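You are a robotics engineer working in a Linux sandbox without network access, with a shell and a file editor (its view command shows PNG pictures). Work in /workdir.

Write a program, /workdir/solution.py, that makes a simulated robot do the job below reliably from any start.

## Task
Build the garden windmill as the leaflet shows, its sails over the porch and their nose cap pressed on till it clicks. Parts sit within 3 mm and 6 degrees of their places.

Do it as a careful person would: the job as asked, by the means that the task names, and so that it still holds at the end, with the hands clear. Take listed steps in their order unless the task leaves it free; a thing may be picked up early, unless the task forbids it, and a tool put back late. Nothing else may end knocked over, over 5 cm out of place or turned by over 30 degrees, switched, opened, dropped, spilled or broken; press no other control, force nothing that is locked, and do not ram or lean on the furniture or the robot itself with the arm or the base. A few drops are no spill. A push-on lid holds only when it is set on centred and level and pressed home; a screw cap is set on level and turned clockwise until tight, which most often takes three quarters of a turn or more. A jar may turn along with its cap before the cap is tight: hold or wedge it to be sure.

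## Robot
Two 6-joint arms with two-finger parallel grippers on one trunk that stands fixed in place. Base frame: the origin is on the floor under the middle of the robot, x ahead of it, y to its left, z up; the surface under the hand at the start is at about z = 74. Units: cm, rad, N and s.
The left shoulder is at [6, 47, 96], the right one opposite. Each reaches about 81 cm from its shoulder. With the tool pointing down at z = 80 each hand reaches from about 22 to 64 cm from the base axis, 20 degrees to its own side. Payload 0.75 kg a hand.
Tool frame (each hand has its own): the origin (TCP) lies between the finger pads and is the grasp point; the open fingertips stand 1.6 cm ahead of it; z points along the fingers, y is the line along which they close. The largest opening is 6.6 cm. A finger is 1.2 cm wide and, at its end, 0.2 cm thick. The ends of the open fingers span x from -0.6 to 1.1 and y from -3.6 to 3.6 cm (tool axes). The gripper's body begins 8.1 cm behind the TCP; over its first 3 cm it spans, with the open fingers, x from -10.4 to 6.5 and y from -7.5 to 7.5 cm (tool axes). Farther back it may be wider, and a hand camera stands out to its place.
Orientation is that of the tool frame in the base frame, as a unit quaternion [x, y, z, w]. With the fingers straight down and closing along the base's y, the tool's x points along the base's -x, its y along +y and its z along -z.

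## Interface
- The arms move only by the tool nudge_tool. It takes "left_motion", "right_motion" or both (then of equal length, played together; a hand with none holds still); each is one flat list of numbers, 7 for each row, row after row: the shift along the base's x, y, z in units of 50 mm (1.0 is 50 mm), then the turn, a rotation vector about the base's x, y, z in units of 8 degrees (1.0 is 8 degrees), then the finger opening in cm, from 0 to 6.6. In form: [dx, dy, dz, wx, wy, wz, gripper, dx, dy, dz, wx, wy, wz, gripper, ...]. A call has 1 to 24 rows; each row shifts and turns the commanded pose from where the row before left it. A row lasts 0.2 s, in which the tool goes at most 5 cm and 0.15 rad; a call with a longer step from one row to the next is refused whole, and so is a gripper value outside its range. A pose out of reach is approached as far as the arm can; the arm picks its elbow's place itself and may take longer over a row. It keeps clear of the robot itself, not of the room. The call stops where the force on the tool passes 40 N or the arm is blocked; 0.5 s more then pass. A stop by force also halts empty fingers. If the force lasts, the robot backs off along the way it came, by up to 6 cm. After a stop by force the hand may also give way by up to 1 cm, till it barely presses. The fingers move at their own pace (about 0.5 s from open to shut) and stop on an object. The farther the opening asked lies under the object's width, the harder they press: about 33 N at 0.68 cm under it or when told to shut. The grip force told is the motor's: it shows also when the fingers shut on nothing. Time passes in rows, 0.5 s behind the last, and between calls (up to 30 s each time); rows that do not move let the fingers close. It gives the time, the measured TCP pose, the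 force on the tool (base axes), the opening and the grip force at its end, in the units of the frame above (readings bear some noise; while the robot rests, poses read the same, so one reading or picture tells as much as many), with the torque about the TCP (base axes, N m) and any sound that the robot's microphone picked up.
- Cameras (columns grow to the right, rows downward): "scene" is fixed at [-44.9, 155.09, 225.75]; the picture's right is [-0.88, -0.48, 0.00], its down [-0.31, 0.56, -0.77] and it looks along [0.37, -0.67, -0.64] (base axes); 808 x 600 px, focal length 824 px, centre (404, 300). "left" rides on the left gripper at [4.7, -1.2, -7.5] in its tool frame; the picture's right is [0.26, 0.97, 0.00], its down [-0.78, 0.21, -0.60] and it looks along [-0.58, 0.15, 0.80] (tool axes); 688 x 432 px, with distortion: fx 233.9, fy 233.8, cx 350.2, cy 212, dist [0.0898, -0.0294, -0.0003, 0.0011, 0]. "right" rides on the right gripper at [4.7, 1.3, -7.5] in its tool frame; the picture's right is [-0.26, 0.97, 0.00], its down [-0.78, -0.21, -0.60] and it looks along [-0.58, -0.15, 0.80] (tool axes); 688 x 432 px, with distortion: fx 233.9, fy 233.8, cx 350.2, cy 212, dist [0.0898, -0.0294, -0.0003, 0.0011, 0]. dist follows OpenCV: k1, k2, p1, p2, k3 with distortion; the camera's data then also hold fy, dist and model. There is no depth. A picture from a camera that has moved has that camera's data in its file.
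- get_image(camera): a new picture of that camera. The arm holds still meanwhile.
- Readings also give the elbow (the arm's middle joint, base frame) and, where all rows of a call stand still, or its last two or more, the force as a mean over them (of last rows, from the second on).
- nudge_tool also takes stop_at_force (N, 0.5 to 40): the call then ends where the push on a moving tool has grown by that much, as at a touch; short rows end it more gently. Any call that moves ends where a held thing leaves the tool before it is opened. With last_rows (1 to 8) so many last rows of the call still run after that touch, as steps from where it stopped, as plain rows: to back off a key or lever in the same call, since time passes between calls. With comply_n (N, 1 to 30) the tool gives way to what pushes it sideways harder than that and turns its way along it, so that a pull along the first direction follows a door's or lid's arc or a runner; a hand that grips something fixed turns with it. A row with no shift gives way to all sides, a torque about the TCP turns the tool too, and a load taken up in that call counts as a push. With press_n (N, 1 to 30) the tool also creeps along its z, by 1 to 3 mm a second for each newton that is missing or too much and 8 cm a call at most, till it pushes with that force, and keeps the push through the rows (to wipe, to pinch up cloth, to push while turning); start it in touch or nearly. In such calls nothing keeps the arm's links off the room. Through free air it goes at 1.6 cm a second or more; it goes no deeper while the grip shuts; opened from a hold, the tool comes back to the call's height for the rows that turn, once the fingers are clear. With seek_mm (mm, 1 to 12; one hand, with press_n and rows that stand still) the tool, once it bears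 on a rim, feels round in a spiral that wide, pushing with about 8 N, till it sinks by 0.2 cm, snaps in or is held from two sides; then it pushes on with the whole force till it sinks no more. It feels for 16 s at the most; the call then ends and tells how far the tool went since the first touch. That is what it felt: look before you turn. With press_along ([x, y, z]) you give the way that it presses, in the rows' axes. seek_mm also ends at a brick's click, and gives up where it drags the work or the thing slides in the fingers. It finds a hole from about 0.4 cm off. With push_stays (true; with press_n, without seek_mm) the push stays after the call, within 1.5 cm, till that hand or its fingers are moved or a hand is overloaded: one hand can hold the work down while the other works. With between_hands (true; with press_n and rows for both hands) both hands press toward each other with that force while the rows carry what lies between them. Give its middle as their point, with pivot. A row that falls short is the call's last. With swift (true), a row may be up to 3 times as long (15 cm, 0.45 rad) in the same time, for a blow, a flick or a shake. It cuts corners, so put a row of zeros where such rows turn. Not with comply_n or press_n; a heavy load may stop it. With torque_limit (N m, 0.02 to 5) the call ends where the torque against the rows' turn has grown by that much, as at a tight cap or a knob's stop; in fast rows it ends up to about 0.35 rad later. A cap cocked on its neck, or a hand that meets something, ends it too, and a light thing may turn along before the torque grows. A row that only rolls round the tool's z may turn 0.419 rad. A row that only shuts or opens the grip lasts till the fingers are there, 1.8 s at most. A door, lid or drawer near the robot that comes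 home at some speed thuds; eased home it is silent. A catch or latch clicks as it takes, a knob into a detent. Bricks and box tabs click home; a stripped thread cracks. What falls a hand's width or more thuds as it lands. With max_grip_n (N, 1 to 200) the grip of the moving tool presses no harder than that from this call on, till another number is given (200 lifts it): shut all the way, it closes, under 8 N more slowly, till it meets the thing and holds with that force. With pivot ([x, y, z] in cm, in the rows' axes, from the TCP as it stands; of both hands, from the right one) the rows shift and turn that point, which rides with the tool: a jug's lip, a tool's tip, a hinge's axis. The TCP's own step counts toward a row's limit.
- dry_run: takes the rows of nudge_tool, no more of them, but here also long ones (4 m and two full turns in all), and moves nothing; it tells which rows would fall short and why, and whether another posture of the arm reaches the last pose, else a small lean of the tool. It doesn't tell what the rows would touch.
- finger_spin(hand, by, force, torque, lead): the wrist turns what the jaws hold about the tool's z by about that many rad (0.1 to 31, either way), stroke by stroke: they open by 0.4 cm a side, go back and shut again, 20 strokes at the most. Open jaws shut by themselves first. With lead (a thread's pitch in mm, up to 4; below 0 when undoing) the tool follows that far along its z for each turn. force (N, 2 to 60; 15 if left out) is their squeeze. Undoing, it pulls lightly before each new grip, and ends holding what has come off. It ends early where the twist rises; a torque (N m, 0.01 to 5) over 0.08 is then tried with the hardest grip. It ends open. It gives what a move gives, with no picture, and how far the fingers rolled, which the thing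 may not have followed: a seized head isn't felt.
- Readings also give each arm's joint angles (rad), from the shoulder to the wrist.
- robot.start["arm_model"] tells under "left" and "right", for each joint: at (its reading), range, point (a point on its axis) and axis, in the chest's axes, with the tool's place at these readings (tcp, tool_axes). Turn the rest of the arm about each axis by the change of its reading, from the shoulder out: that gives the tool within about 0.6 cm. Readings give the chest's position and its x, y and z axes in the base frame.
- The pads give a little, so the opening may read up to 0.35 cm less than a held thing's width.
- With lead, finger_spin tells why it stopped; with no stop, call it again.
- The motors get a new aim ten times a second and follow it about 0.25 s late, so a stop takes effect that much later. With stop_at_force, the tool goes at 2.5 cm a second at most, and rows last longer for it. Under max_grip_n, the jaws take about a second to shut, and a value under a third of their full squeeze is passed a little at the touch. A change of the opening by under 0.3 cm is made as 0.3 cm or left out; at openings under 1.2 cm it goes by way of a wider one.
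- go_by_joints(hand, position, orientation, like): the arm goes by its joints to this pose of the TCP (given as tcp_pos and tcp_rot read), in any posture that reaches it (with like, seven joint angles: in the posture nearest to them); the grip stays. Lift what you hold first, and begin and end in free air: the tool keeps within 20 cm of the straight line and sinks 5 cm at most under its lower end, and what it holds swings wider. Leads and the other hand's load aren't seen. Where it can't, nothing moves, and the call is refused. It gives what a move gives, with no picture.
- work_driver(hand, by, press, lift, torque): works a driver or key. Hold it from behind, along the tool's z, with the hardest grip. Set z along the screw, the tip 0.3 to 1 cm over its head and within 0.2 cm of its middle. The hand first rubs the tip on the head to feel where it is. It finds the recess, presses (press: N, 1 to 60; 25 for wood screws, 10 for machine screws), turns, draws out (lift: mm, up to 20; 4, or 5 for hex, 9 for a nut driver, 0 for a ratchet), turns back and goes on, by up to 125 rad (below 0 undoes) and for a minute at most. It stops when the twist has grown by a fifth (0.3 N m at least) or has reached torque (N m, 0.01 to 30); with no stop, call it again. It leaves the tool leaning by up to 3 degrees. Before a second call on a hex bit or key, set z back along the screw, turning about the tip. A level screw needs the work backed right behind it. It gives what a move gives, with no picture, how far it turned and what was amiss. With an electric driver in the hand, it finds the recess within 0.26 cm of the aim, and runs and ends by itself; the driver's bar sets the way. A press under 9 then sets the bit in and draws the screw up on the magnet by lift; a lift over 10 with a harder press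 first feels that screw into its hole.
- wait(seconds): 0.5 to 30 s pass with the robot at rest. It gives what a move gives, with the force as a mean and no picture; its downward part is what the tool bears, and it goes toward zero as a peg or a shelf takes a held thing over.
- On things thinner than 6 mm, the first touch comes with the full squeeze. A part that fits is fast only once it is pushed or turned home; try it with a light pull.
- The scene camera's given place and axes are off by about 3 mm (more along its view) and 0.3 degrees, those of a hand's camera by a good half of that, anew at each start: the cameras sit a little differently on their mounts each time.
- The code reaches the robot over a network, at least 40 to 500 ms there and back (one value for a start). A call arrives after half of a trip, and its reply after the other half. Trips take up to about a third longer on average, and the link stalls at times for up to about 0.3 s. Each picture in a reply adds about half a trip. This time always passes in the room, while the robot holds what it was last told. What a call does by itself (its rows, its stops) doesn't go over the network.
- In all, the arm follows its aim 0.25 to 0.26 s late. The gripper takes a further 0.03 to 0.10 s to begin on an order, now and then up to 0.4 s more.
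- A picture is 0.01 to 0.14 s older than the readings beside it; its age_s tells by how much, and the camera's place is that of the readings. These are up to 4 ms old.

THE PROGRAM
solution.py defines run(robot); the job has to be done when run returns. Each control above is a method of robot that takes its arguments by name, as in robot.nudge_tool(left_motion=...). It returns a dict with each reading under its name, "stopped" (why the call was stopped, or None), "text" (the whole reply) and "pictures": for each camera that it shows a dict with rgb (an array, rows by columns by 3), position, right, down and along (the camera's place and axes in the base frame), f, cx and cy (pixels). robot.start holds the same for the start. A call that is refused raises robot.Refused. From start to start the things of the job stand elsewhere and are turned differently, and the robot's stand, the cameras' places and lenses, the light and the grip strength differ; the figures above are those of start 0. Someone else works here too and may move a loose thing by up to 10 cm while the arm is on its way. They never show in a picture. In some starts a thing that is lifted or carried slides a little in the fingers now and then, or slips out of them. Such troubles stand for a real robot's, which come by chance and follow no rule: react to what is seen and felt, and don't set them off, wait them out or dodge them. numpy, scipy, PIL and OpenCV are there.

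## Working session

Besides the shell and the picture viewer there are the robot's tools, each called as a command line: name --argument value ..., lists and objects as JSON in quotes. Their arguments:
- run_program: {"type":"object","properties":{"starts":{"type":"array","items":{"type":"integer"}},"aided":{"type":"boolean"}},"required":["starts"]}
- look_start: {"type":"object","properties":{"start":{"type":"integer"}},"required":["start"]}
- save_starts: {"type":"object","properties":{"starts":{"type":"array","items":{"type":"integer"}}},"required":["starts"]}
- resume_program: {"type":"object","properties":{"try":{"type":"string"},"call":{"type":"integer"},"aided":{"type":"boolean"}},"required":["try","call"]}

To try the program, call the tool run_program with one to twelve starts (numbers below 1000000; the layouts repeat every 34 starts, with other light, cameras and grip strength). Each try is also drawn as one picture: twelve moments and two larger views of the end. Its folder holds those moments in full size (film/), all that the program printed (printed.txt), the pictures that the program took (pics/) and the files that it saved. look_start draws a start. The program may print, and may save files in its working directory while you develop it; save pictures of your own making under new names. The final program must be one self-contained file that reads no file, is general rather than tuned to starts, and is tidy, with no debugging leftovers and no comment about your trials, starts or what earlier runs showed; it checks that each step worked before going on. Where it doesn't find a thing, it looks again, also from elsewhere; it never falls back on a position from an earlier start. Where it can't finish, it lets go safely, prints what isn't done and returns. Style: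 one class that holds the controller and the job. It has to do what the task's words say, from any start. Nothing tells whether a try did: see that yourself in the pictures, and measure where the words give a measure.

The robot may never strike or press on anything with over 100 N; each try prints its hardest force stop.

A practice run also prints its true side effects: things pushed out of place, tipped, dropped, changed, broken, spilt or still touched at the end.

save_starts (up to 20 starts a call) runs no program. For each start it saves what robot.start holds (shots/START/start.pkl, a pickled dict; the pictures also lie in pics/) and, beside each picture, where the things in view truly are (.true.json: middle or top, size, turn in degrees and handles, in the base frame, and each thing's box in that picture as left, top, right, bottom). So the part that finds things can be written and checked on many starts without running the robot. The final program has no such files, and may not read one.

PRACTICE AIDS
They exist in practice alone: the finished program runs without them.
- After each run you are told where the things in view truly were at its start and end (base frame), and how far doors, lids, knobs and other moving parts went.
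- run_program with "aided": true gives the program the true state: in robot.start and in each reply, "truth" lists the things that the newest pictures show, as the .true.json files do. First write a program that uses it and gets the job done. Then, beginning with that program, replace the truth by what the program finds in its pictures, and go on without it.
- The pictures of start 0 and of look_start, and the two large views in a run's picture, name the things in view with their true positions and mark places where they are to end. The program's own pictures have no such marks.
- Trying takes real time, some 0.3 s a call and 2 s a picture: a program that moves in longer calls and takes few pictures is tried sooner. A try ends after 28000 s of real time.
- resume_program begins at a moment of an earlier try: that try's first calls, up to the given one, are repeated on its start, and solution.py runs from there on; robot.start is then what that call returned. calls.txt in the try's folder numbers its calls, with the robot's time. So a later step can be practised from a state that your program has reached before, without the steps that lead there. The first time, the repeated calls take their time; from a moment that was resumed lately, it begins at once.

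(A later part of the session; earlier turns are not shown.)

```bash
cd /workdir && cat src/e_belief.py
```

```text
# ---------------------------------------------------------------- the job

def seat_on(base, pose, rim, lead=np.eye(4), aside=(0, 0), yields=False, play=(0.025, 0.025, 0.015, 0.002, 0.002, 0.012)):
    """A part's place on another.

    The part comes in against the z of `lead`, which are axes on it, from a start that may lie aside, and may first
    touch `rim` short of its place. A base that yields tips under a light push. `play` is how loosely the part sits.
    """
    return Bag(on=base, pose=pose, rim=rim, lead=lead, start=np.r_[aside, rim + 2], yields=yields, play=play)


def spot_at(pose):
    return seat_on(None, pose, 0.1, level_axes(pose), play=(0.3, 0.3, 0.02, 0.002, 0.002, 0.05))


STOREYS = ["large", "medium", "small"]
SAILS = ["cream", "red"]
FIXTURES = ["rack", "block", "leaflet"]
FITTINGS = ["porch", "finial"] + RAILINGS
STEPS = ["porch", "deck"] + RAILINGS + STOREYS + ["floor", "shaft", "roof", "cream", "red", "nose", "finial"]
SEATS = dict(
    porch=seat_on("foot", move(0, -5.775, 1.42), 0.5, aside=(0, -1.8), play=(0.05, 0.05, 0.015, 0.002, 0.002, 0.025)),
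    deck=seat_on("foot", move(z=5.8), 1.4), large=seat_on("deck", move(z=1.8), 1.4),
    medium=seat_on("large", move(z=4.4), 1.4), small=seat_on("medium", move(z=4.2), 1.4),
    floor=seat_on("small", move(z=4.0), 1.4),
    shaft=seat_on("floor", move(0, 2.85, 2.6) @ spin(X, np.pi / 2), 0.8, move(0, -0.8, 3.5) @ spin(X, -np.pi / 2),
                  play=(0.05, 0.05, 0.02, 0.006, 0.01, 0.015)),
    roof=seat_on("floor", move(z=1.8), 1.6, play=(0.06, 0.06, 0.02, 0.003, 0.003, 0.012)),
    cream=seat_on("shaft", move(z=7.6), 3.3, yields=True, play=(0.03, 0.03, 0.08, 0.03, 0.03, 0.03)),
    red=seat_on("shaft", upright(0, 0, 8.8, np.pi / 2), 2.1, yields=True, play=(0.03, 0.03, 0.08, 0.03, 0.03, 0.04)),
    finial=seat_on("roof", move(0, -0.1, 3.0), 1.1, play=(0.05, 0.05, 0.03, 0.03, 0.03, 0.03)),
    nose=seat_on("shaft", move(z=10.0), 0.9, yields=True, play=(0.03, 0.03, 0.05, 0.02, 0.02, 0.02)),
    **{name: seat_on("deck", spin(Z, k * np.pi / 4) @ move(0, -7.7, 0.8), 0.77, yields=True,
                     play=(0.025, 0.025, 0.015, 0.02, 0.002, 0.008)) for k, name in enumerate(RAILINGS)})
HOLDERS = dict(
    shaft=seat_on("block", move(z=0.6), 2.6, play=(0.05, 0.05, 0.02, 0.01, 0.01, 0.02)),
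    finial=seat_on("block", move(0, -5.5, 0.9), 1.1, play=(0.05, 0.05, 0.03, 0.03, 0.03, 0.03)),
    **{name: seat_on("rack", place, 0.7, play=(0.05, 0.03, 0.02, 0.01, 0.005, 0.01))
       for name, place in zip(RAILINGS, RACK_PLACES)})
LOOKALIKES = dict(foot=4, deck=2, porch=2, floor=2, roof=2, large=2, medium=2, small=2)
SEARCH_ORDER = ["red", "leaflet", "deck", "rack", "cream", "floor", *STOREYS, "roof", "block", "porch", "finial", "nose"]
OUTLOOKS = ((30, 13, -15, -5), (40, 13, -15, 4), (50, 14, -18, 17), (52, 38, -15, 15), (42, 42, -15, 3), (30, 42, -15, -5))
YARD = solid_set([(lathe(12, (21, 0), (21, 9)), "slab")], 50)
SCRAPE = np.array([1, 1, 8])
DRAG = 8.0
PATIENCE = 8
FOUND = 0.25
SURE = 0.47
DETOUR = 2.0
STAND_OFF = 3.5
LIFT = 3.5
SLIP = (0.3, 0.03, 0.3, 0.03, 0.15, 0.02)
NUDGE = (0.5, 0.5, 0.02, 0.002, 0.002, 0.12)
JOLT = (0.4, 0.4, 0.3, 0.08, 0.08, 0.1)

ARM_DOUBTS = dict(base=(0.35, 0.35, 0.35, 0.007, 0.007, 0.007), offsets=(0.015, 0.015, 0.015, 0.045, 0.04, 0.045),
                  mount=(0.17, 0.17, 0.35, 0.003, 0.003, 0.003), sway=(0.025, 0.025, 0.025, 0.002, 0.002, 0.002))
ON_TABLE = (1.5, 1.5, 0.02, 0.002, 0.002, 0.2)


class Windmill:
    """The controller and the job."""

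    def __init__(self, robot):
        self.robot = robot
        self.random = np.random.default_rng(0)
        self.parts, self.arms, self.reversible, self.table = {}, {}, {}, None
        self.unsure, self.failures, self.reviewed, self.sited, self.snapped = [], [], None, False, False
        names = [(hand, kind) for hand in HANDS for kind in ARM_DOUBTS] + ["foot"] + STEPS + FIXTURES
        self.slots = {name: slice(6 * k, 6 * k + 6) for k, name in enumerate(names)}
        self.doubt = np.zeros((6 * len(names), 6 * len(names)))
        for hand in HANDS:
            joints = np.delete(robot.start["arm_model"][hand]["at"], 2) * JOINT_SIGNS[hand]
            mount = inv(SHOULDERS[hand] @ joint_frames(joints)[-1]) @ camera_pose(robot.start["pictures"][hand])
            self.arms[hand] = Bag(base=SHOULDERS[hand], offsets=np.zeros(6), mount=mount, sway=np.eye(4),
                                  told_mount=mount, joints=joints, aim=joints, in_step=False, parked=False,
                                  opening=WIDEST, width=WIDEST, load=None, grip=None, origin=None, push=np.zeros(6))
        self.doubt_arms()

    # ------------------------------------------------------------ what is believed to be where

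    def doubt_arms(self):
        for hand in HANDS:
            for kind, spread in ARM_DOUBTS.items():
                self.tie((hand, kind), np.diag(np.square(spread)))

    def tie(self, name, noise, source=None):
        """Makes the error of a state that of `source`, a linear map of all errors, plus noise."""
        slot = self.slots[name]
        source = np.zeros((6, len(self.doubt))) if source is None else source
        shared = source @ self.doubt
        self.doubt[slot], self.doubt[:, slot] = shared, shared.T
        self.doubt[slot, slot] = shared @ source.T + noise

    def loosen(self, name, spread, axes=np.eye(4)):
        """Allows that a part, with what rests on it, has moved by about this much, in axes given from its own."""
        root = np.zeros((len(self.doubt), 6))
        for other in self.pile(name):
            root[self.slots[other]] = adjoint(inv(self.pose_of(other)) @ self.pose_of(name) @ axes) * spread
        self.doubt += root @ root.T

    def pile(self, name):
        """A part and all that rests on it."""
        return [name] + [top for other, part in self.parts.items() if part.on == name for top in self.pile(other)]

    def pass_to(self, name, hand):
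        """Takes a part to ride with this hand from now on, or with none."""
        part, pose, motion = self.parts[name], self.pose_of(name), self.part_motion(name)
        self.arms[hand or part.hand].load = hand and name
        if hand:
            pose, motion = inv(self.camera(hand)) @ pose, motion - self.hand_motion(hand, pose)
            part.on = part.seat = None
        part.pose, part.hand = pose, hand
        self.tie(name, 0, motion)

    def enter(self, name, pose, spread, on=None, axes=np.eye(4)):
        """Takes a part to be at this pose, resting on another part or else on the table."""
        source = adjoint(inv(pose) @ self.pose_of(on)) @ self.part_motion(on) if on else None
        self.parts[name] = Bag(model=MODELS[name], pose=pose, hand=None, on=on, seat=None)
        self.tie(name, 0, source)
        self.loosen(name, spread, axes)

    def set_down(self, name, pose, spread):
        """Takes a part to rest at about this pose, on the table or on or against a pair of sails that lies there."""
        corners = apply(pose, MODELS[name].corners)
        sole = corners[corners[:, Z] < corners[:, Z].min() + 0.05]
        on, level, heights = None, 0, np.array([0.39, 0.6, 1.2])
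        for sails in self.parts.keys() & SAILS if name in ("finial", "nose") else ():
            probes = np.r_[sole.mean(0)[:2], TABLE - 0.1] + np.outer(heights, UP)
            away = distance_to(MODELS[sails].bulk, apply(inv(self.pose_of(sails)), probes))
            if away.min() < 1.5:
                on, level = sails, max(level, *heights * (away < 0.05))
        self.enter(name, shifted(pose, (TABLE + level - sole[:, Z].min()) * UP),
                   (spread, spread, 0.2 if on else 0.02, 0.002, 0.002, 0.08), axes=inv(pose) @ move(*sole.mean(0)))
        self.parts[name].on = on

    def chain(self, name):
        """A part and those that bear it, as far as they sit in seats."""
        return [name] + (self.chain(self.parts[name].on) if self.parts[name].seat else [])

    def seat(self, name, seat, spread=None):
        """Takes a part to sit in a seat, as loosely as that lets it."""
        self.enter(name, self.seat_pose(seat), spread or seat.play, seat.on, seat.lead)
        self.parts[name].seat = seat if seat.on else None

    def mounted(self, name):
        return name in self.parts and self.parts[name].seat is SEATS.get(name, False)

    def settle(self):
        """Takes the parts of the mill to have sunk back into their seats after a touch."""
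        for name in self.pile("foot")[1:]:
            if self.parts[name].seat:
                self.seat(name, self.parts[name].seat)

    def seat_pose(self, seat):
        return self.pose_of(seat.on) @ seat.pose if seat.on else seat.pose

    def entry(self, seat):
        """Axes at the end of a part's way into a seat; z points back along that way."""
        return self.seat_pose(seat) @ seat.lead

    def off_seat(self, name, seat):
        """The twist by which a part lies off a seat, in the axes of its entry."""
        return untwist(inv(self.entry(seat)) @ self.pose_of(name) @ seat.lead)

    def entered(self, name, seat):
        """Whether a part is at least part of the way into a seat."""
        off = self.off_seat(name, seat)
        return length(off[:2]) < 0.5 and length(off[3:]) < 0.2 and -0.5 < off[Z] < seat.rim + 0.4

    def upset_of(self, name):
        """The part at the bottom of those that bear this one, and how it may have been disturbed."""
        base = self.chain(name)[-1]
        return {base: (JOLT if self.parts[base].on else NUDGE, level_axes(self.pose_of(base)))}

    def set_joints(self, hand, joints):
        """Notes a new posture; the part of the arm's error that depends on posture fades with the change."""
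        arm, slot = self.arms[hand], self.slots[hand, "sway"]
        kept = np.exp(-length(joints - arm.joints) / 0.6)
        arm.joints, arm.sway = joints, twist(kept * untwist(arm.sway))
        self.tie((hand, "sway"), (1 - kept ** 2) * np.diag(np.square(ARM_DOUBTS["sway"])),
                 kept * np.eye(len(self.doubt))[slot])

    def tool(self, hand, joints=None):
        arm = self.arms[hand]
        return arm.base @ joint_frames((arm.joints if joints is None else joints) + arm.offsets)[-1] @ arm.sway

    def camera(self, hand, joints=None):
        return self.tool(hand, joints) @ self.arms[hand].mount

    def joints_for(self, hand, tool):
        arm = self.arms[hand]
        return solve_joints(inv(arm.base) @ tool @ inv(arm.sway)) - arm.offsets

    def pose_of(self, name):
        """A part's pose in the base frame; that of a held part is kept from the hand's camera."""
        part = self.parts[name]
        return self.camera(part.hand) @ part.pose if part.hand else part.pose

    def hand_motion(self, hand, pose):
        """How all errors move a pose that rides with the hand's camera, in that pose's axes."""
        arm, motion, into = self.arms[hand], np.zeros((6, len(self.doubt))), inv(pose)
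        for kind, axes in (("base", arm.base), ("sway", self.tool(hand)), ("mount", self.camera(hand))):
            motion[:, self.slots[hand, kind]] = adjoint(into @ axes)
        motion[:, self.slots[hand, "offsets"]] = joint_motion(arm.joints + arm.offsets, inv(arm.base) @ pose)
        return motion

    def part_motion(self, name):
        """How all errors move a part, in its own axes."""
        hand = self.parts[name].hand
        motion = self.hand_motion(hand, self.pose_of(name)) if hand else np.zeros((6, len(self.doubt)))
        motion[:, self.slots[name]] = np.eye(6)
        return motion

    def correct(self, motion, information, pull):
        """The Kalman update for evidence about the twist that `motion` maps the errors to."""
        shared = self.doubt @ motion.T
        gain = shared @ inv(np.eye(len(motion)) + information @ motion @ shared)
        self.doubt -= gain @ information @ shared.T
        self.doubt = (self.doubt + self.doubt.T) / 2
        steps = (gain @ pull).reshape(-1, 6)
        for name, step, change in zip(self.slots, steps, twist(steps)):
            if name in self.parts:
                self.parts[name].pose = self.parts[name].pose @ change
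            elif isinstance(name, tuple):
                arm, kind = vars(self.arms[name[0]]), name[1]
                arm[kind] = arm[kind] + step if kind == "offsets" else arm[kind] @ change

    # ------------------------------------------------------------ seeing

    def snap(self, hand):
        """A new picture from a hand's camera, with the fingers masked."""
        arm = self.arms[hand]
        view = develop(self.robot.get_image(camera=hand)["pictures"][hand])
        self.set_joints(hand, solve_joints(inv(SHOULDERS[hand]) @ view.pose @ inv(arm.told_mount)))
        view.hand, view.joints, view.pose, view.whole = hand, arm.joints, self.camera(hand), view.free.copy()
        view.jaws, arm.view = self.jaws(view.pose), view
        for corners in (FINGER, KNUCKLE):
            for jaw in np.split(jaw_points(corners, arm.width), 2):
                blank_out(view, view.free, apply(inv(arm.mount), jaw), 5)
        return view

    def jaws(self, camera):
        """All four fingers as bodies, in a camera's axes."""
        return [(JAW, inv(camera) @ self.tool(hand) @ np.diag([1, side, 1, 1]) @ move(y=arm.width / 2))
                for hand, arm in self.arms.items() for side in (1, -1)]

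    def recall(self, view):
        """Puts the belief about an arm into the posture in which it took this picture."""
        self.set_joints(view.hand, view.joints)
        view.pose = self.camera(view.hand)

    def scene(self, view, thing, pose, but=None):
        """A thing at this pose and, behind it in the list, the parts that may overlap it in the picture."""
        into = inv(view.pose)
        bodies = [(thing, into @ pose)]
        bodies += [(part.model, into @ self.pose_of(name)) for name, part in self.parts.items() if name != but]
        bodies += view.jaws
        boxes = [project(view, apply(at, solids.corners)) for solids, at in bodies]
        return [body for body, corners in zip(bodies, boxes)
                if (corners.min(0) <= boxes[0].max(0)).all() and (corners.max(0) >= boxes[0].min(0)).all()]

    def scene_of(self, view, name):
        return self.scene(view, MODELS[name], self.pose_of(name), name)

    def observe(self, view, name, guess=None, upset=None):
        """Fits a part to a picture and, if it is found there, learns from it. Gives the fit or None.

        An upset is a spread and axes by which the part may have moved; it counts if the picture clearly says so.
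        """
        view.pose, pose = self.camera(view.hand), self.pose_of(name)
        if self.parts[name].hand == view.hand:
            view = changed(view, free=view.whole)
        motion = self.part_motion(name) - self.hand_motion(view.hand, pose)
        noise = self.fit_noise(view, self.parts[name].model, pose)
        spread, bodies = motion @ self.doubt @ motion.T + noise, self.scene_of(view, name)
        if guess is None:
            fit = fit_body(view, bodies, spread, self.random)
        else:
            fit = fit_body(view, [(self.parts[name].model, guess)], 100 * noise, self.random)
            fit.pull += fit.information @ untwist(inv(pose) @ view.pose @ guess)
        moved, first = 0, fit
        for scale in (0.3, 1, 1) if upset else ():
            root = adjoint(upset[1]) * upset[0] * scale
            other = fit_body(view, bodies, spread + root @ root.T, self.random)
            if other and other.quality > 0.32 and (not fit or support(other) > 1.25 * support(fit) + 2):
                fit, moved = other, scale
        part = self.parts[name]
        if upset and (part.hand or part.on) and fit and fit.quality <= FOUND:
            jump = far_fit(view, bodies, spread, upset, 2 * fit.quality * support(fit) + 10, self.random)
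            if jump is not None:
                self.trace("jump", name, untwist(inv(upset[1]) @ jump @ upset[1]))
                part.pose = part.pose @ jump
                self.loosen(name, np.multiply(upset[0], 2), inv(jump) @ upset[1])
                return self.observe(view, name)
        if moved:
            self.trace("upset", name, moved, fit.step, support(fit), first and support(first))
            self.loosen(name, np.multiply(upset[0], moved), upset[1])
        if fit:
            fit.found = fit.quality > FOUND
            if fit.found:
                damping = inv(np.eye(6) + fit.information @ noise)
                self.correct(motion, damping @ fit.information, damping @ fit.pull)
        return fit

    def look(self, hand, **upsets):
        """Takes a picture and learns from every part in it, the largest first and those that may have moved last."""
        view, ranks = self.snap(hand), {}
        for name, part in self.parts.items():
            points = apply(inv(view.pose) @ self.pose_of(name), part.model.bulk.points)
            pixels = project(view, points)
            pixels = pixels[lookup(view.whole if part.hand else view.free, pixels) > 0]
            if len(pixels) > 2 and name != "leaflet" and length(points).min() < 45:
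                ranks[name] = bool(upsets.keys() & self.chain(name)), name not in upsets, -length(np.ptp(pixels, axis=0))
        view.fits = {name: self.observe(view, name, upset=upsets.get(name)) for name in sorted(ranks, key=ranks.get)}
        view.found = [name for name, fit in view.fits.items() if fit and fit.found]
        return view

    def pin(self, motion, off, spread):
        """Learns that a twist, believed to be `off`, is in fact nil within this spread."""
        information = np.diag(np.power(spread, -2.0))
        self.correct(motion, information, -information @ off)

    @staticmethod
    def fit_noise(view, thing, pose):
        """The error that a fit keeps however many edges it has, from blur and flaws of the model."""
        sight = place_of(inv(pose) @ view.pose) - thing.middle
        across = 0.004 + 0.1 * length(sight) / view.f
        noise = np.diag(np.repeat([across ** 2, (0.001 + 0.7 * across / thing.radius) ** 2], 3))
        noise[:3, :3] += np.outer(sight, sight) * (0.7 * across / thing.radius) ** 2
        return adjoint(move(*thing.middle)) @ noise @ adjoint(move(*thing.middle)).T

    def mark_claimed(self, views, under=()):
        """Marks what known parts account for; those named as `under` count as ground to stand on."""
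        for view in views:
            view.pose, view.unclaimed, view.ground = self.camera(view.hand, view.joints), view.free.copy(), view.wood.copy()
            for name, part in self.parts.items():
                mask = np.ones_like(view.free) if name in under else view.unclaimed
                for corners, _ in part.model.bulk.shapes:
                    blank_out(view, mask, apply(inv(view.pose) @ self.pose_of(name), corners), 1)
                for paint in np.unique(part.model.paints, axis=0) if name in under else ():
                    like = likeness(view, view.tone[mask == 0], paint, np.float32(1))
                    view.ground[mask == 0] = np.maximum(view.ground[mask == 0], like)

    def on_table(self, points, margin=0.5):
        return (np.abs(apply(inv(self.table), points)) < TABLE_HALF - margin)[..., :2].all(-1)

    def locate(self, views, thing, allowed, rests=(np.eye(4),), slack=1.5):
        """The best place for a thing by colours and edges, or None if there is no good one."""
        best = None
        for rest in rests:
            for rank, found in enumerate(search(views, thing, rest, self.random, allowed)):
                if rank >= (4 if best and best.merit > SURE else 10):
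                    break
                root = adjoint(inv(rest)) * (0.3, 0.3, 0.15, 0.01, 0.01, 0.02 + 0.2 / thing.radius) * slack
                fits = [fit_body(view, self.scene(view, thing, found.pose), root @ root.T, self.random)
                        for view in found.views if found.score > 0.01]
                found.fits, found.rest = [fit for fit in fits if fit], rest
                if found.fits:
                    counts = np.array([len(fit.weights) for fit in found.fits])
                    found.quality = counts @ [fit.quality for fit in found.fits] / (20 + counts.sum())
                    found.merit = found.quality + 0.5 * found.score
                    self.trace("cand", thing.key, place_of(found.pose)[:2], yaw_of(found.pose) / DEG, found.score, found.quality, rest[Z, Z])
                    if found.merit > (best.merit if best else 0.27):
                        best = found
        if best:
            step = max(best.fits, key=lambda fit: fit.quality * fit.weights.sum()).step
            best.pose = standing(stance_of(best.pose @ twist(step) @ inv(best.rest))) @ best.rest
        return best

    def learn_from(self, views, names):
        """Learns from pictures of a round that the arms have just ended."""
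        for view in views:
            self.recall(view)
            for name in names:
                self.observe(view, name)
        for view in views:
            self.recall(self.arms[view.hand].view)

    def face_right_way(self, views, name):
        """Turns the belief about a nearly symmetric part the way the colours say, and notes if they leave doubt."""
        turns = LOOKALIKES[name]
        ways, misses = spin(Z, np.arange(turns) * 2 * np.pi / (turns * MODELS[name].turns)), 0
        for view in views:
            view.pose = self.camera(view.hand, view.joints)
            (thing, pose), *others = self.scene_of(view, name)
            misses += mismatches(view, [[(thing, pose @ way)] + others for way in ways], apply(pose, thing.corners))
        self.relabel(name, ways[misses.argmin()])
        self.reversible[name] = np.diff(np.sort(misses))[0] < 40
        self.trace("facing", name, misses - misses.min())

    def relabel(self, name, turn):
        """Gives a part new axes, as where a turn leaves it the same."""
        self.parts[name].pose = self.parts[name].pose @ turn
        self.tie(name, 0, adjoint(inv(turn)) @ np.eye(len(self.doubt))[self.slots[name]])

    def anchor_cameras(self, views):
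        """Finds the foot with each hand's camera, which sets the arms' geometry roughly right."""
        self.mark_claimed(views)
        sightings = []
        for hand in HANDS:
            finds = [self.locate([view], MODELS["foot"], ahead, slack=3) for view in views if view.hand == hand]
            found = max(filter(None, finds), key=lambda found: found.merit * len(found.fits[0].weights) ** 0.3)
            sightings.append((found.views[0], inv(found.views[0].pose) @ found.pose))
        pose = sightings[0][0].pose @ sightings[0][1]
        for _ in range(2):
            self.doubt_arms()
            self.enter("foot", standing(stance_of(pose)), np.multiply(ON_TABLE, (4, 4, 1, 1, 1, 1)))
            for view, seen in sightings:
                self.recall(view)
                quarters = round((yaw_of(pose) - yaw_of(view.pose @ seen)) / (np.pi / 2))
                self.observe(view, "foot", seen @ spin(Z, quarters * np.pi / 2))
            self.learn_from(views, ["foot"])
            pose = self.pose_of("foot")
        self.mark_claimed(views)
        self.table = find_table(views)

    def discover(self, views, name, allowed):
        """Looks for a thing in the pictures and enters it anew, with whatever sits on it."""
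        seats = {other: seat for other, seat in HOLDERS.items() if seat.on == name and other != "finial"}
        known = dict(self.parts)
        if name in known:
            seats = {other: known[other].seat for other in self.pile(name)[1:] if self.chain(other)[-1] == name}
        self.parts = {other: part for other, part in known.items() if other not in (name, *seats)}
        self.mark_claimed(views, under=SAILS if name in ("finial", "nose") else ())
        found = self.locate(views, laden(name, seats), allowed, [np.eye(4), *TOPPLED.get(name, [])],
                            6 if name == "leaflet" else 1.5)
        self.parts = known
        if found:
            self.set_down(name, found.pose, 3 if name == "leaflet" else 0.3)
            if name in LOOKALIKES and not seats:
                self.face_right_way(found.views, name)
            for other, seat in seats.items():
                self.seat(other, seat)
            self.learn_from(found.views, [name, *seats])
        return found

    def trace(self, *what):
        pass
```

```bash
cd /workdir && cat dev/lib.py dev/mockall.sh dev/mk.sh dev/debug.py dev/full.py; cat dev/mock.py
```

```text
import os
os.environ.setdefault('OPENBLAS_NUM_THREADS','1')
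import glob,pickle,time,sys,json
exec(compile(''.join(open(f).read() for f in sorted(glob.glob('/workdir/src/*.py'))),'/workdir/tmp/all.py','exec'))
open('/workdir/tmp/all.py','w').write(''.join(open(f).read() for f in sorted(glob.glob('/workdir/src/*.py'))))
np.set_printoptions(precision=2,suppress=True,linewidth=200)
def sdir(s): return glob.glob(f'/workdir/runs/01[567]_start{s}')[0]
def sheet(ims,cols,size,name='/workdir/tmp/a.png'):
    out=[]
    for im in ims:
        s=min(size[0]/im.shape[1],size[1]/im.shape[0]); im=cv2.resize(im,None,fx=s,fy=s,interpolation=cv2.INTER_AREA)
        out.append(cv2.copyMakeBorder(im,0,max(0,size[1]-im.shape[0]),0,max(0,size[0]-im.shape[1]),0)[:size[1],:size[0]])
    while len(out)%cols: out.append(np.zeros_like(out[0]))
    cv2.imwrite(name,np.vstack([np.hstack(out[i:i+cols]) for i in range(0,len(out),cols)]))
def draw(rgb,pts,box=None,scale=2,label=''):
    """pts: list of (pixels, weights)"""
    if box is None: box=np.array([0,0,rgb.shape[1],rgb.shape[0]])
    box=np.array(box)
    im=cv2.resize(rgb[box[1]:box[3],box[0]:box[2],::-1],None,fx=scale,fy=scale,interpolation=cv2.INTER_CUBIC)
    for uv,w in pts:
        for i,p in enumerate((uv-box[:2]+.5)*scale-.5):
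            cv2.circle(im,tuple(int(round(v*16)) for v in p),16,(255,255,0) if w is None or w[i]>0.25 else (255,0,255),-1,cv2.LINE_AA,4)
    cv2.putText(im,label,(4,18),0,.6,(0,255,0),2)
    return im
TRUE={'windmill foot':'foot','porch':'porch','stage deck':'deck','white railing':'railing','large thatched storey':'large','medium thatched storey':'medium','small thatched storey':'small','green cap floor':'floor','windshaft':'shaft','cap roof':'roof','cream sail pair':'cream','red sail pair':'red','red finial':'finial','yellow nose cap':'nose','nose cap':'nose'}
class Fake:
    def __init__(s,n):
        s.start=pickle.load(open(f'/workdir/shots/{n}/start.pkl','rb')); s.k={'left':0,'right':0}; s.n=n; s.truth={}
    def get_image(s,camera):
        r=pickle.load(open(f'{sdir(s.n)}/{camera}{s.k[camera]}.pkl','rb')); s.k[camera]+=1
        for t in r['truth']:
            s.truth[TRUE.get(t['name'],t['name'])]=upright(*t['centre'][:2],t['foot_top_z'][0],t['yaw']*DEG)
            if t['name'] not in TRUE: s.other=t
        return r
def overlay(w,v,scale=2,box=None,label='',names=None):
    pts=[]; v.pose=w.camera(v.hand,v.joints)
    for n in names or w.parts:
        e=visible_edges(v,w.scene_of(v,n))
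        if len(e.pixels)>3: pts.append((e.pixels,edge_strength(v,e,1).max(1)))
    return draw(v.rgb,pts,box,scale,label)
def state(run,call=None):
    d='/workdir/runs/'+run.replace('_','_start'); f=d+'/state%04d.pkl'%call if call else sorted(glob.glob(d+'/state*.pkl'))[-1]
    w=Windmill.__new__(Windmill); n,d=pickle.load(open(f,'rb')); vars(w).update(d)
    w.failures = getattr(w, 'failures', [])
    for a in w.arms.values(): a.push = np.resize(a.push, 6)
    for n, p in w.parts.items():
        if hasattr(p, 'seated'): p.seat = 'SEATS' if p.seated else 'HOLDERS' if p.on in FIXTURES else None; del p.seated
        p.model, p.seat = MODELS[n], p.seat and (SEATS[p.seat[1]] if isinstance(p.seat, tuple) else globals()[p.seat][n])
    return w
def why(w,st,show=10):
    names=[next((n for n,m in MODELS.items() if m.bulk is o[0]),'?') for o in st.obstacles]
    for i in np.argsort(st.table.ravel())[:show]:
        h,k,g=np.unravel_index(i,st.table.shape); G=st.thing.grips[g]; hand=HANDS[h]
        if np.isinf(st.table[h,k,g]): break
        Q=w.joints_for(hand,drawn_back(st.tools[k,g],st.out,np.array([0,.4,1])[:,None]*STAND_OFF))
        c={n:w.clearance(hand,Q,hand_balls(G.opening),o,True).min() for n,o in [('-',[]),('self',[(st.thing.bulk,st.poses[k])])]+[(n,[o]) for n,o in zip(names,st.obstacles)]}
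        n=min(c,key=c.get); print(hand,k,'w',G.width,'tilt',round(np.arcsin(G.pose[Z,X])/DEG),'cost %.2f'%st.table[h,k,g],n,round(c[n],2),Q[0])
def saved(f):
    """a view and a stand-in belief from a saved look"""
    if '/' not in f: r,c=f.rsplit('_',1); f='/workdir/runs/%s/v%04d.pkl'%(r.replace('_','_start'),int(c))
    d=pickle.load(open(f,'rb')); rgb=np.ascontiguousarray(cv2.imread(f[:-3]+'jpg')[...,::-1])
    v=Bag(rgb=rgb,f=d['f'],centre=d['centre'],pose=d['pose'],light=d['light'],hand=d['hand'],free=cv2.imdecode(d['free'],0),arm=d['arm'],parts=d['parts'],q={n:q for n,_,q in d['pts']},
          tone=tones(cv2.GaussianBlur(rgb.astype(np.float32),(0,0),0.6)),plain=cv2.GaussianBlur(plain_tones(rgb),(0,0),0.6))
    v.whole=cv2.erode((rgb.max(2)>0).astype(np.uint8),np.ones((9,9)),borderValue=0)
    v.jaws=[(JAW,inv(v.arm.mount)@np.diag([1,s,1,1])@move(y=v.arm.width/2)) for s in (1,-1)]
    v.wood=likeness(v,v.tone,np.array(PAINTS['table']),np.float32(1))
    w=Windmill.__new__(Windmill); w.parts={n:Bag(model=MODELS[n],pose=p,hand=None) for n,p in d['parts'].items()}; w.random=np.random.default_rng(0)
    return w,v
def grips(w,st):
  for k in range(min(len(st.poses),4)):
    print(k,place_of(st.poses[k]),*[[(G.width,round(np.arcsin(G.pose[Z,X])/DEG)) for g,G in enumerate(st.thing.grips) if np.isfinite(st.table[h,k,g]) and w.has_room(st,h,k,g)][:12] for h in (0,1)])
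#!/bin/sh
# mockall.sh [layouts]: two at a time
cd /workdir; [ $# = 0 ] && set -- $(seq 0 33)
echo "$@" | tr ' ' '\n' | xargs -P 2 -n 1 timeout 900 python dev/mock.py 2>&1 | grep -v '\^\^' | cut -c1-420 > tmp/mock.txt; sort -n tmp/mock.txt
#!/bin/sh
# mk.sh [extra files]: solution.py = src + extras
cd /workdir && cat src/*.py "$@" > solution.py && python -c "import ast;ast.parse(open('/workdir/solution.py').read())"

# ---- dev harness
import pickle, time, os, traceback
np.set_printoptions(precision=2, suppress=True, linewidth=220)
class Counted:
    def __init__(s, r, n=0): s.r, s.n, s.start, s.Refused, s.last = r, n, r.start, r.Refused, r.start
    truth = (); watch = ()
    def __getattr__(s, k):
        def f(**kw):
            s.n += 1
            out = getattr(s.r, k)(**kw)
            if k != 'get_image': s.last = out
            elif 'truth' in out: s.truth = out['truth']
            for l in out['text'].split('\n'):
                if k != 'get_image' and not l.startswith(('time', 'left_', 'right_', 'chest', 'left joints', 'right joints', 'stops so far')): log('NOTE', l[:160])
            return out
        return f
LOG = open('log.txt', 'w'); R = None
def log(*a):
    print(R.n if R else 0, *[('%.2f' % x if isinstance(x, float) else x) for x in a], file=LOG, flush=True)
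Windmill.trace = lambda s, *a: (a[0] != 'cand' or R.n > 40) and log(*a)
_look, _snap = Windmill.look, Windmill.snap
def look(w, hand, *a, **k):
    v = _look(w, hand, *a, **k); v.pose = w.camera(hand)
    pts = [(n, visible_edges(v, w.scene_of(v, n)).pixels.astype(np.float32), f.quality) for n, f in v.fits.items() if f]
    pickle.dump(dict(pts=pts, pose=v.pose, f=v.f, centre=v.centre, light=v.light, hand=hand, arm=Bag(**{**vars(w.arms[hand]),'view':None}), free=cv2.imencode('.png', v.free)[1],
                     parts={n: w.pose_of(n) for n in w.parts}), open('v%04d.pkl' % R.n, 'wb'))
    log('  look', hand, ' '.join('%s:%d' % (n[:3] + n[8:], f.quality * 100) for n, f in v.fits.items() if f))
    for n in R.watch:
        if n in w.parts and R.truth:
            m = w.parts[n].model; c = apply(w.pose_of(n), [(m.low + m.high) / 2])[0]; t = min(R.truth, key=lambda t: length(t['centre'] - c))
            if length(t['centre'] - c) < 2.5: log('    true', t['name'][-8:], t['centre'], t['yaw'], t['tilt'], t['foot_top_z'], 'err', c - t['centre'])
    return v
def snap(w, hand):
    v = _snap(w, hand); cv2.imwrite('v%04d.jpg' % R.n, v.rgb[..., ::-1], [cv2.IMWRITE_JPEG_QUALITY, 95, cv2.IMWRITE_JPEG_SAMPLING_FACTOR, cv2.IMWRITE_JPEG_SAMPLING_FACTOR_444]); return v
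Windmill.look, Windmill.snap = look, snap
_edge = Windmill.edge_to; EDGE = open('edge.txt', 'w')
def edge(w, hand, joints, *a):
    arm = w.arms[hand]; start, before = arm.joints.copy(), arm.aim.copy(); out = _edge(w, hand, joints, *a)
    print(R.n, hand, (arm.load or 'none').split()[0], traceback.extract_stack()[-2].name, *['%.5f' % x for x in np.r_[start, joints, arm.joints, before, arm.aim, R.last[hand + '_wrist_force'], R.last[hand + '_moment']]], file=EDGE, flush=True); return out
Windmill.edge_to = edge
_drive = Windmill.drive; PUSH = open('push.txt', 'w')
def drive(w, **aims):
    try: return _drive(w, **aims)
    finally:
        for h in aims:
            a = w.arms[h]
            if a.push.any(): print(R.n, h, *['%.4f' % x for x in np.r_[a.joints, np.array(aims[h])[-1], a.push, R.last[h + '_wrist_force'], R.last[h + '_moment']]], file=PUSH, flush=True)
Windmill.drive = drive
def save(w, tag):
    d = {k: v for k, v in vars(w).items() if k != 'robot' and not callable(v)}
    d['parts'] = {n: Bag(**{**vars(p), 'model': None, 'seat': p.seat and next((('SEATS', k) for k in SEATS if SEATS[k] is p.seat), 'HOLDERS')}) for n, p in w.parts.items()}
    pickle.dump((R.n, d), open('state%04d.pkl' % R.n, 'wb')); log('=====', tag, 'cpu', round(time.process_time()))
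def begin(robot, resume=None):
    global R
    R = Counted(robot)
    if not resume or 'arm_model' in robot.start and robot.start.get('time', 1) == 0: return Windmill(R)
    if isinstance(resume, list):
        def miss(f):
            arms = pickle.load(open(f, 'rb'))[1]['arms']
            if 'left_tcp_pos' in robot.start: return sum(length(place_of(SHOULDERS[h] @ joint_frames(arms[h].joints)[-1]) - robot.start[h + '_tcp_pos']) for h in HANDS)
            return sum(length(place_of(SHOULDERS[h] @ joint_frames(arms[h].joints)[-1] @ arms[h].told_mount) - p['position']) for h, p in robot.start['pictures'].items() if h in HANDS)
        resume = min(['/workdir/runs/%s_start%s/state%04d.pkl' % (*r.split('_')[:2], int(r.split('_')[2])) for r in resume], key=miss)
    R.which = int(resume.split('_start')[1].split('/')[0])
    w = Windmill.__new__(Windmill); R.n, d = pickle.load(open(resume, 'rb')); vars(w).update(d); w.robot = R
    w.failures = getattr(w, 'failures', [])
    for a in w.arms.values(): a.push = np.resize(a.push, 6)
    for n, p in w.parts.items():
        if hasattr(p, 'seated'): p.seat = 'SEATS' if p.seated else 'HOLDERS' if p.on in FIXTURES else None; del p.seated
        p.model, p.seat = MODELS[n], p.seat and (SEATS[p.seat[1]] if isinstance(p.seat, tuple) else globals()[p.seat][n])
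    return w

_advance = Windmill.advance
def advance(w, n): save(w, n); return _advance(w, n)
Windmill.advance = advance
_place = Windmill.place_foot
def place(w): save(w, 'site'); return _place(w)
Windmill.place_foot = place
import builtins
def print(*a, **k):
    if 'file' not in k: log('TROUBLE' if 'Trouble' in a[0] else 'NOTE', *a, [f.name for f in traceback.extract_tb(__import__('sys').exc_info()[2])][2:])
    if 'file' in k or 'Trouble' not in a[0]: builtins.print(*a, **k)
def run(robot):
    w = begin(robot)
    try: w.build()
    except Exception as e: log('FAIL', e, traceback.format_exc()[-900:])
    save(w, 'end')
"""mock.py LAYOUT... : runs solution.py's run() on a kinematic stand-in, no vision, no physics"""
import os; os.environ.setdefault('OPENBLAS_NUM_THREADS','1')
import sys,pickle,glob,time
L=pickle.load(open('/workdir/tmp/layouts.pkl','rb'))
def go(s):
    d='/workdir/runs/mock_start%d'%s; os.makedirs(d,exist_ok=True); os.chdir(d)
    for f in glob.glob('*'): os.remove(f)
    G={}; exec(compile(open('/workdir/solution.py').read(),'/workdir/solution.py','exec'),G); globals().update({k:v for k,v in G.items() if k not in('L','go','print')})
    W=G['Windmill']; start=pickle.load(open(f'/workdir/shots/{s}/start.pkl','rb')); box=Bag(grip=None,n=0,seat=None)
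    class Robot:
        class Refused(Exception): pass
        def __init__(r):
            r.start=start; r.q={h:np.delete(start['arm_model'][h]['at'],2)*JOINT_SIGNS[h] for h in HANDS}; r.aim=dict(r.q); r.w=dict.fromkeys(HANDS,6.6)
        def to(r,h,aim):
            r.aim[h]=aim
            for _ in range(4): q=r.q[h]; r.q[h]=np.clip(q,aim-(box.w.aims(h,q,1)-q),aim-(box.w.aims(h,q,-1)-q))
        def reply(r):
            box.n+=1; o=dict(stopped=None,text='click' if length(box.w.arms['left'].push[:3])>15 else 'time')
            for h in HANDS: o.update({h+'_joint angles':np.insert(r.q[h]*JOINT_SIGNS[h],2,0),h+'_tcp_pos':place_of(SHOULDERS[h]@joint_frames(r.q[h])[-1]),h+'_grip_width':r.w[h],h+'_wrist_force':[0]*3,h+'_moment':[0]*3})
            return o
        def nudge_tool(r,**k):
            for h in HANDS:
                rows=np.reshape(k.get(h+'_motion',[]),(-1,7)); assert len(rows)<=24
                for row in rows:
                    assert length(row[:3])<=1 and length(row[3:6])*8*DEG<=.15 and 0<=row[6]<=6.6,row
                    p=joint_frames(r.aim[h])[-1]; p[:3,3]+=row[:3]*5; p[:3,:3]=Rotation.from_rotvec(row[3:6]*8*DEG).as_matrix()@p[:3,:3]
                    r.to(h,solve_joints(p)); r.w[h]=row[6] or (r.w[h] if box.w.arms[h].load else box.grip.width-.1)
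            return r.reply()
        def go_by_joints(r,hand,like,**k):
            q0=r.q[hand]; r.to(hand,np.delete(like,2)*JOINT_SIGNS[hand]); w=box.w
            if box.seat:
                z0,z1=[(inv(w.entry(box.seat))@w.tool(hand,q)@w.hold(hand)@box.seat.lead)[Z,3] for q in (q0,r.q[hand])]
                if z1<0: r.q[hand]=q0+(r.q[hand]-q0)*max(z0,0)/(max(z0,0)-z1)
            return r.reply()
        def wait(r,**k): return r.reply()
    def take_stock(w):
        box.w=w; P,w.table=L[s]
        for n,(p,on) in P.items(): w.enter(n,p,[.05]*3+[.005]*3); w.parts[n].on=on
        if 'nose' not in P: w.enter('nose',upright(30,-30,TABLE,0),[.05]*6)
        for n in RAILINGS+['shaft']: w.parts[n].seat=HOLDERS[n]
        for h in HANDS: w.arms[h].view=develop(start['pictures'][h]); w.arms[h].view.hand=h
    def look(w,hand,**k): box.n+=1; G['R'].n+=1; return Bag(found=list(w.parts),fits={},pose=w.camera(hand))
    reach=W.reach_for
    def reach_for(w,name,hand,grip,*a): box.grip=grip; return reach(w,name,hand,grip,*a)
    low=W.lower
    def lower(w,hand,seat,*a):
        box.seat=seat
        try: return low(w,hand,seat,*a)
        finally: box.seat=None
    W.lower=lower
    W.take_stock,W.look,W.reach_for=take_stock,look,reach_for
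    import io,contextlib
    t=time.time()
    with contextlib.redirect_stdout(io.StringIO()): G['run'](Robot())
    pass; text=open('log.txt').read()
    print(s,'calls',box.n,'%.0fs'%(time.time()-t),'carries',text.count(' plan '),'slides',text.count(' slide '),'missing',[n for n in STEPS if not box.w.mounted(n)][-4:],[l[:170] for l in text.split('\n') if 'FAIL' in l or 'TROUBLE' in l or 'Error' in l][:2],text.count('TROUBLE'),flush=True)
for s in sys.argv[1:]: go(int(s))
```

```bash
cd /workdir && cat dev/ed.py; ls runs/mock_start3 runs/mock_start20 runs/mock_start10 | head -60; grep -n "site\|TROUBLE" runs/mock_start3/log.txt | head; grep -n "site\|TROUBLE" runs/mock_start20/log.txt | head -5; for i in $(seq 0 33); do echo -n "$i: "; grep -m1 " site \[" runs/mock_start$i/log.txt | cut -c1-200; done
```

```text
import re
def sub(f,old,new,count=1):
    p='/workdir/src/'+f+'.py' if '/' not in f else f; s=open(p).read()
    assert old in s, (f,old[:70])
    open(p,'w').write(s.replace(old,new) if count==0 else s.replace(old,new,count))
def put(f,new,after=None):
    """replace (or insert after `after`) each def in `new`"""
    p='/workdir/src/'+f+'.py'; s=open(p).read()
    ind=re.match(r'\n*( *)',new).group(1)
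    def span(name):
        m=re.search(r'^(%s@\w+\n)?%sdef %s\(.*?(?=^%s\S|^\S|\Z)'%(ind,ind,name,ind),s,re.S|re.M)
        return m and m.span()
    for m in re.finditer(r'^(?:%s@\w+\n)?%sdef (\w+)\(.*?(?=^%s\S|\Z)'%(ind,ind,ind),new,re.S|re.M):
        name=m.group(1); body=m.group(0).rstrip()+('\n\n' if ind else '\n\n\n'); sp=span(name)
        if sp: s=s[:sp[0]]+body+s[sp[1]:]
        else:
            e=span(after)[1] if after else len(s); s=s[:e]+body+s[e:]
        after=name
    open(p,'w').write(s)
def drop(f,name,ind='    '):
    p='/workdir/src/'+f+'.py'; s=open(p).read()
    m=re.search(r'^(%s@\w+\n)?%sdef %s\(.*?(?=^%s\S|^\S|\Z)'%(ind,ind,name,ind),s,re.S|re.M)
    open(p,'w').write(s[:m.start()]+s[m.end():])
runs/mock_start10:
edge.txt
log.txt
push.txt
state0000.pkl
state0038.pkl
state0063.pkl
state0091.pkl
state0128.pkl
state0165.pkl
state0202.pkl
state0239.pkl
state0277.pkl
state0314.pkl
state0351.pkl
state0387.pkl
state0415.pkl
state0441.pkl
state0467.pkl
state0494.pkl
state0519.pkl
state0546.pkl
state0640.pkl
state0696.pkl
state0724.pkl
state0788.pkl
state0824.pkl

runs/mock_start20:
edge.txt
log.txt
push.txt
state0000.pkl
state0086.pkl
state0111.pkl
state0137.pkl
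state0164.pkl
state0191.pkl
state0192.pkl

runs/mock_start3:
edge.txt
log.txt
push.txt
state0000.pkl
state0112.pkl
state0138.pkl
state0139.pkl
1:0 ===== site cpu 0
2:0 site [ 55.11 -17.13   1.19] [array([ 48.  , -22.  ,   4.19])] ['floor', 'cream'] 29.86
30:112 site [ 47.99 -21.99  -2.  ] [] [] 19.92
41:138 TROUBLE Trouble with the deck: no hand can take the deck to its place. ['advance']
43:138 TROUBLE Trouble with the deck: no hand can take the deck to its place. ['advance']
45:138 TROUBLE Trouble with the deck: no hand can take the deck to its place. ['advance']
47:138 TROUBLE Trouble with the deck: no hand can take the deck to its place. ['advance']
49:138 TROUBLE Trouble with the deck: no hand can take the deck to its place. ['advance']
51:138 TROUBLE Trouble with the deck: no hand can take the deck to its place. ['advance']
53:138 TROUBLE Trouble with the deck: no hand can take the deck to its place. ['advance']
1:0 ===== site cpu 0
2:0 site [45.95 -1.02  0.39] [array([30.  , -1.  ,  0.35])] ['porch', 'floor', 'nose'] 37.03
24:86 site [30.   -1.    0.34] [] [] 26.67
63:191 TROUBLE Trouble with the railing 8: no hand can take the railing 8 to its place. ['advance']
65:191 TROUBLE Trouble with the railing 8: no hand can take the railing 8 to its place. ['advance']
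0: 0 site [47.73 -4.44 -1.63] [array([33., -4.,  0.])] ['floor', 'nose'] 18.45
1: 0 site [55.5   0.11  0.33] [array([ 42.  , -13.  ,  -2.09])] ['floor', 'cream', 'nose'] 26.35
2: 0 site [53.05  4.55 -1.39] [array([39.  , -4.  ,  0.35])] ['porch', 'floor'] 22.28
3: 0 site [ 55.11 -17.13   1.19] [array([ 48.  , -22.  ,   4.19])] ['floor', 'cream'] 29.86
4: 0 site [59.61 -7.78  1.54] [array([33.  , -1.  ,  0.35])] ['porch', 'cream'] 18.86
5: 0 site [52.99  4.08 -1.78] [array([52.99,  4.08,  0.  ]), array([36.,  5.,  0.])] ['floor'] 20.35
6: 0 site [56.25 -9.62 -2.86] [array([56.25, -9.62, -1.4 ]), array([ 36. , -13. ,  -1.4])] ['floor'] 24.34
7: 0 site [47.87  3.34 -1.31] [array([39.  , 11.  , -1.05])] ['deck'] 14.38
8: 0 site [57.15  3.93 -0.32] [array([39.,  5., -0.])] ['porch', 'floor'] 20.36
9: 0 site [41.62  2.63 -2.77] [array([33.  , -4.  , -2.77]), array([33., -4., -0.])] ['red'] 18.73
10: 0 site [ 43.1  -12.41  -1.76] [array([ 39. , -10. ,  -1.4])] ['floor'] 18.85
11: 0 site [ 51.   -17.43  -1.78] [array([ 36.  , -13.  ,  -1.75])] ['porch', 'roof'] 21.36
12: 0 site [56.5 -0.4  1.9] [array([36.,  2.,  0.])] ['porch', 'small', 'floor', 'nose'] 24.41
13: 0 site [50.25 -5.37  2.68] [array([33.  , -1.  ,  0.35])] ['floor', 'nose'] 18.62
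14: 0 site [51.71 -3.68 -1.72] [array([39., -7.,  0.])] ['floor'] 22.42
15: 0 site [55.61 -3.86  0.22] [array([39.,  2., -0.])] ['porch', 'floor'] 19.18
16: 0 site [49.76 -6.54  3.01] [array([36.  , -7.  ,  3.01]), array([36., -7.,  0.])] ['porch', 'floor', 'nose'] 22.77
17: 0 site [58.73 -8.72  1.01] [array([36., -1.,  0.])] ['floor', 'nose'] 19.12
18: 0 site [50.41 -5.53 -1.31] [array([ 36.  , -10.  ,  -1.31]), array([ 36.  , -10.  ,  -1.75])] ['porch', 'finial'] 24.48
19: 0 site [42.97  7.57  1.07] [array([36. ,  8. , -1.4])] [] 16.56
20: 0 site [45.95 -1.02  0.39] [array([30.  , -1.  ,  0.35])] ['porch', 'floor', 'nose'] 37.03
21: 0 site [54.25 -6.19 -1.63] [array([54.25, -6.19, -0.  ]), array([33., -7., -0.])] ['roof'] 17.23
22: 0 site [61.28 -8.72 -1.4 ] [array([39. , -7. , -1.4]), array([39., -7.,  0.])] ['porch', 'floor', 'nose'] 27.85
23: 0 site [41.44 -1.86  2.81] [array([33.  , -1.  ,  2.81]), array([33.  , -1.  ,  0.35])] ['nose'] 18.00
24: 0 site [ 61.67 -12.09   1.84] [array([ 48.  , -25.  ,   4.19])] ['floor', 'roof', 'cream', 'red', 'nose'] 27.50
25: 0 site [43.6  -6.45 -1.59] [array([43.6 , -6.45, -0.  ]), array([39., -7., -0.])] [] 18.10
26: 0 site [54.83  1.56 -1.41] [array([54.83,  1.56,  0.35]), array([39.  , -1.  ,  0.35])] ['porch'] 21.97
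27: 0 site [55.07 -4.36  2.06] [array([36., -1.,  0.])] ['porch'] 20.07
28: 0 site [ 35.88 -11.15   0.02] [array([33. , -7. ,  0.7])] ['porch'] 15.92
29: 0 site [ 54.37 -14.2   -2.83] [array([ 39.  , -19.  ,  -2.09])] ['floor', 'nose'] 26.38
30: 0 site [46.31 -8.75 -1.79] [array([33., -7.,  0.])] ['floor'] 19.03
31: 0 site [51.78 -9.57 -3.13] [array([36.  , -4.  , -5.93])] ['porch', 'roof', 'nose'] 21.30
32: 0 site [50.26  5.09  1.85] [array([33.  ,  2.  ,  1.85]), array([33.,  2.,  0.])] ['porch', 'floor', 'nose'] 19.18
33: 0 site [49.17 -2.39 -1.25] [array([33.  , -4.  ,  0.35])] ['porch'] 15.71
```

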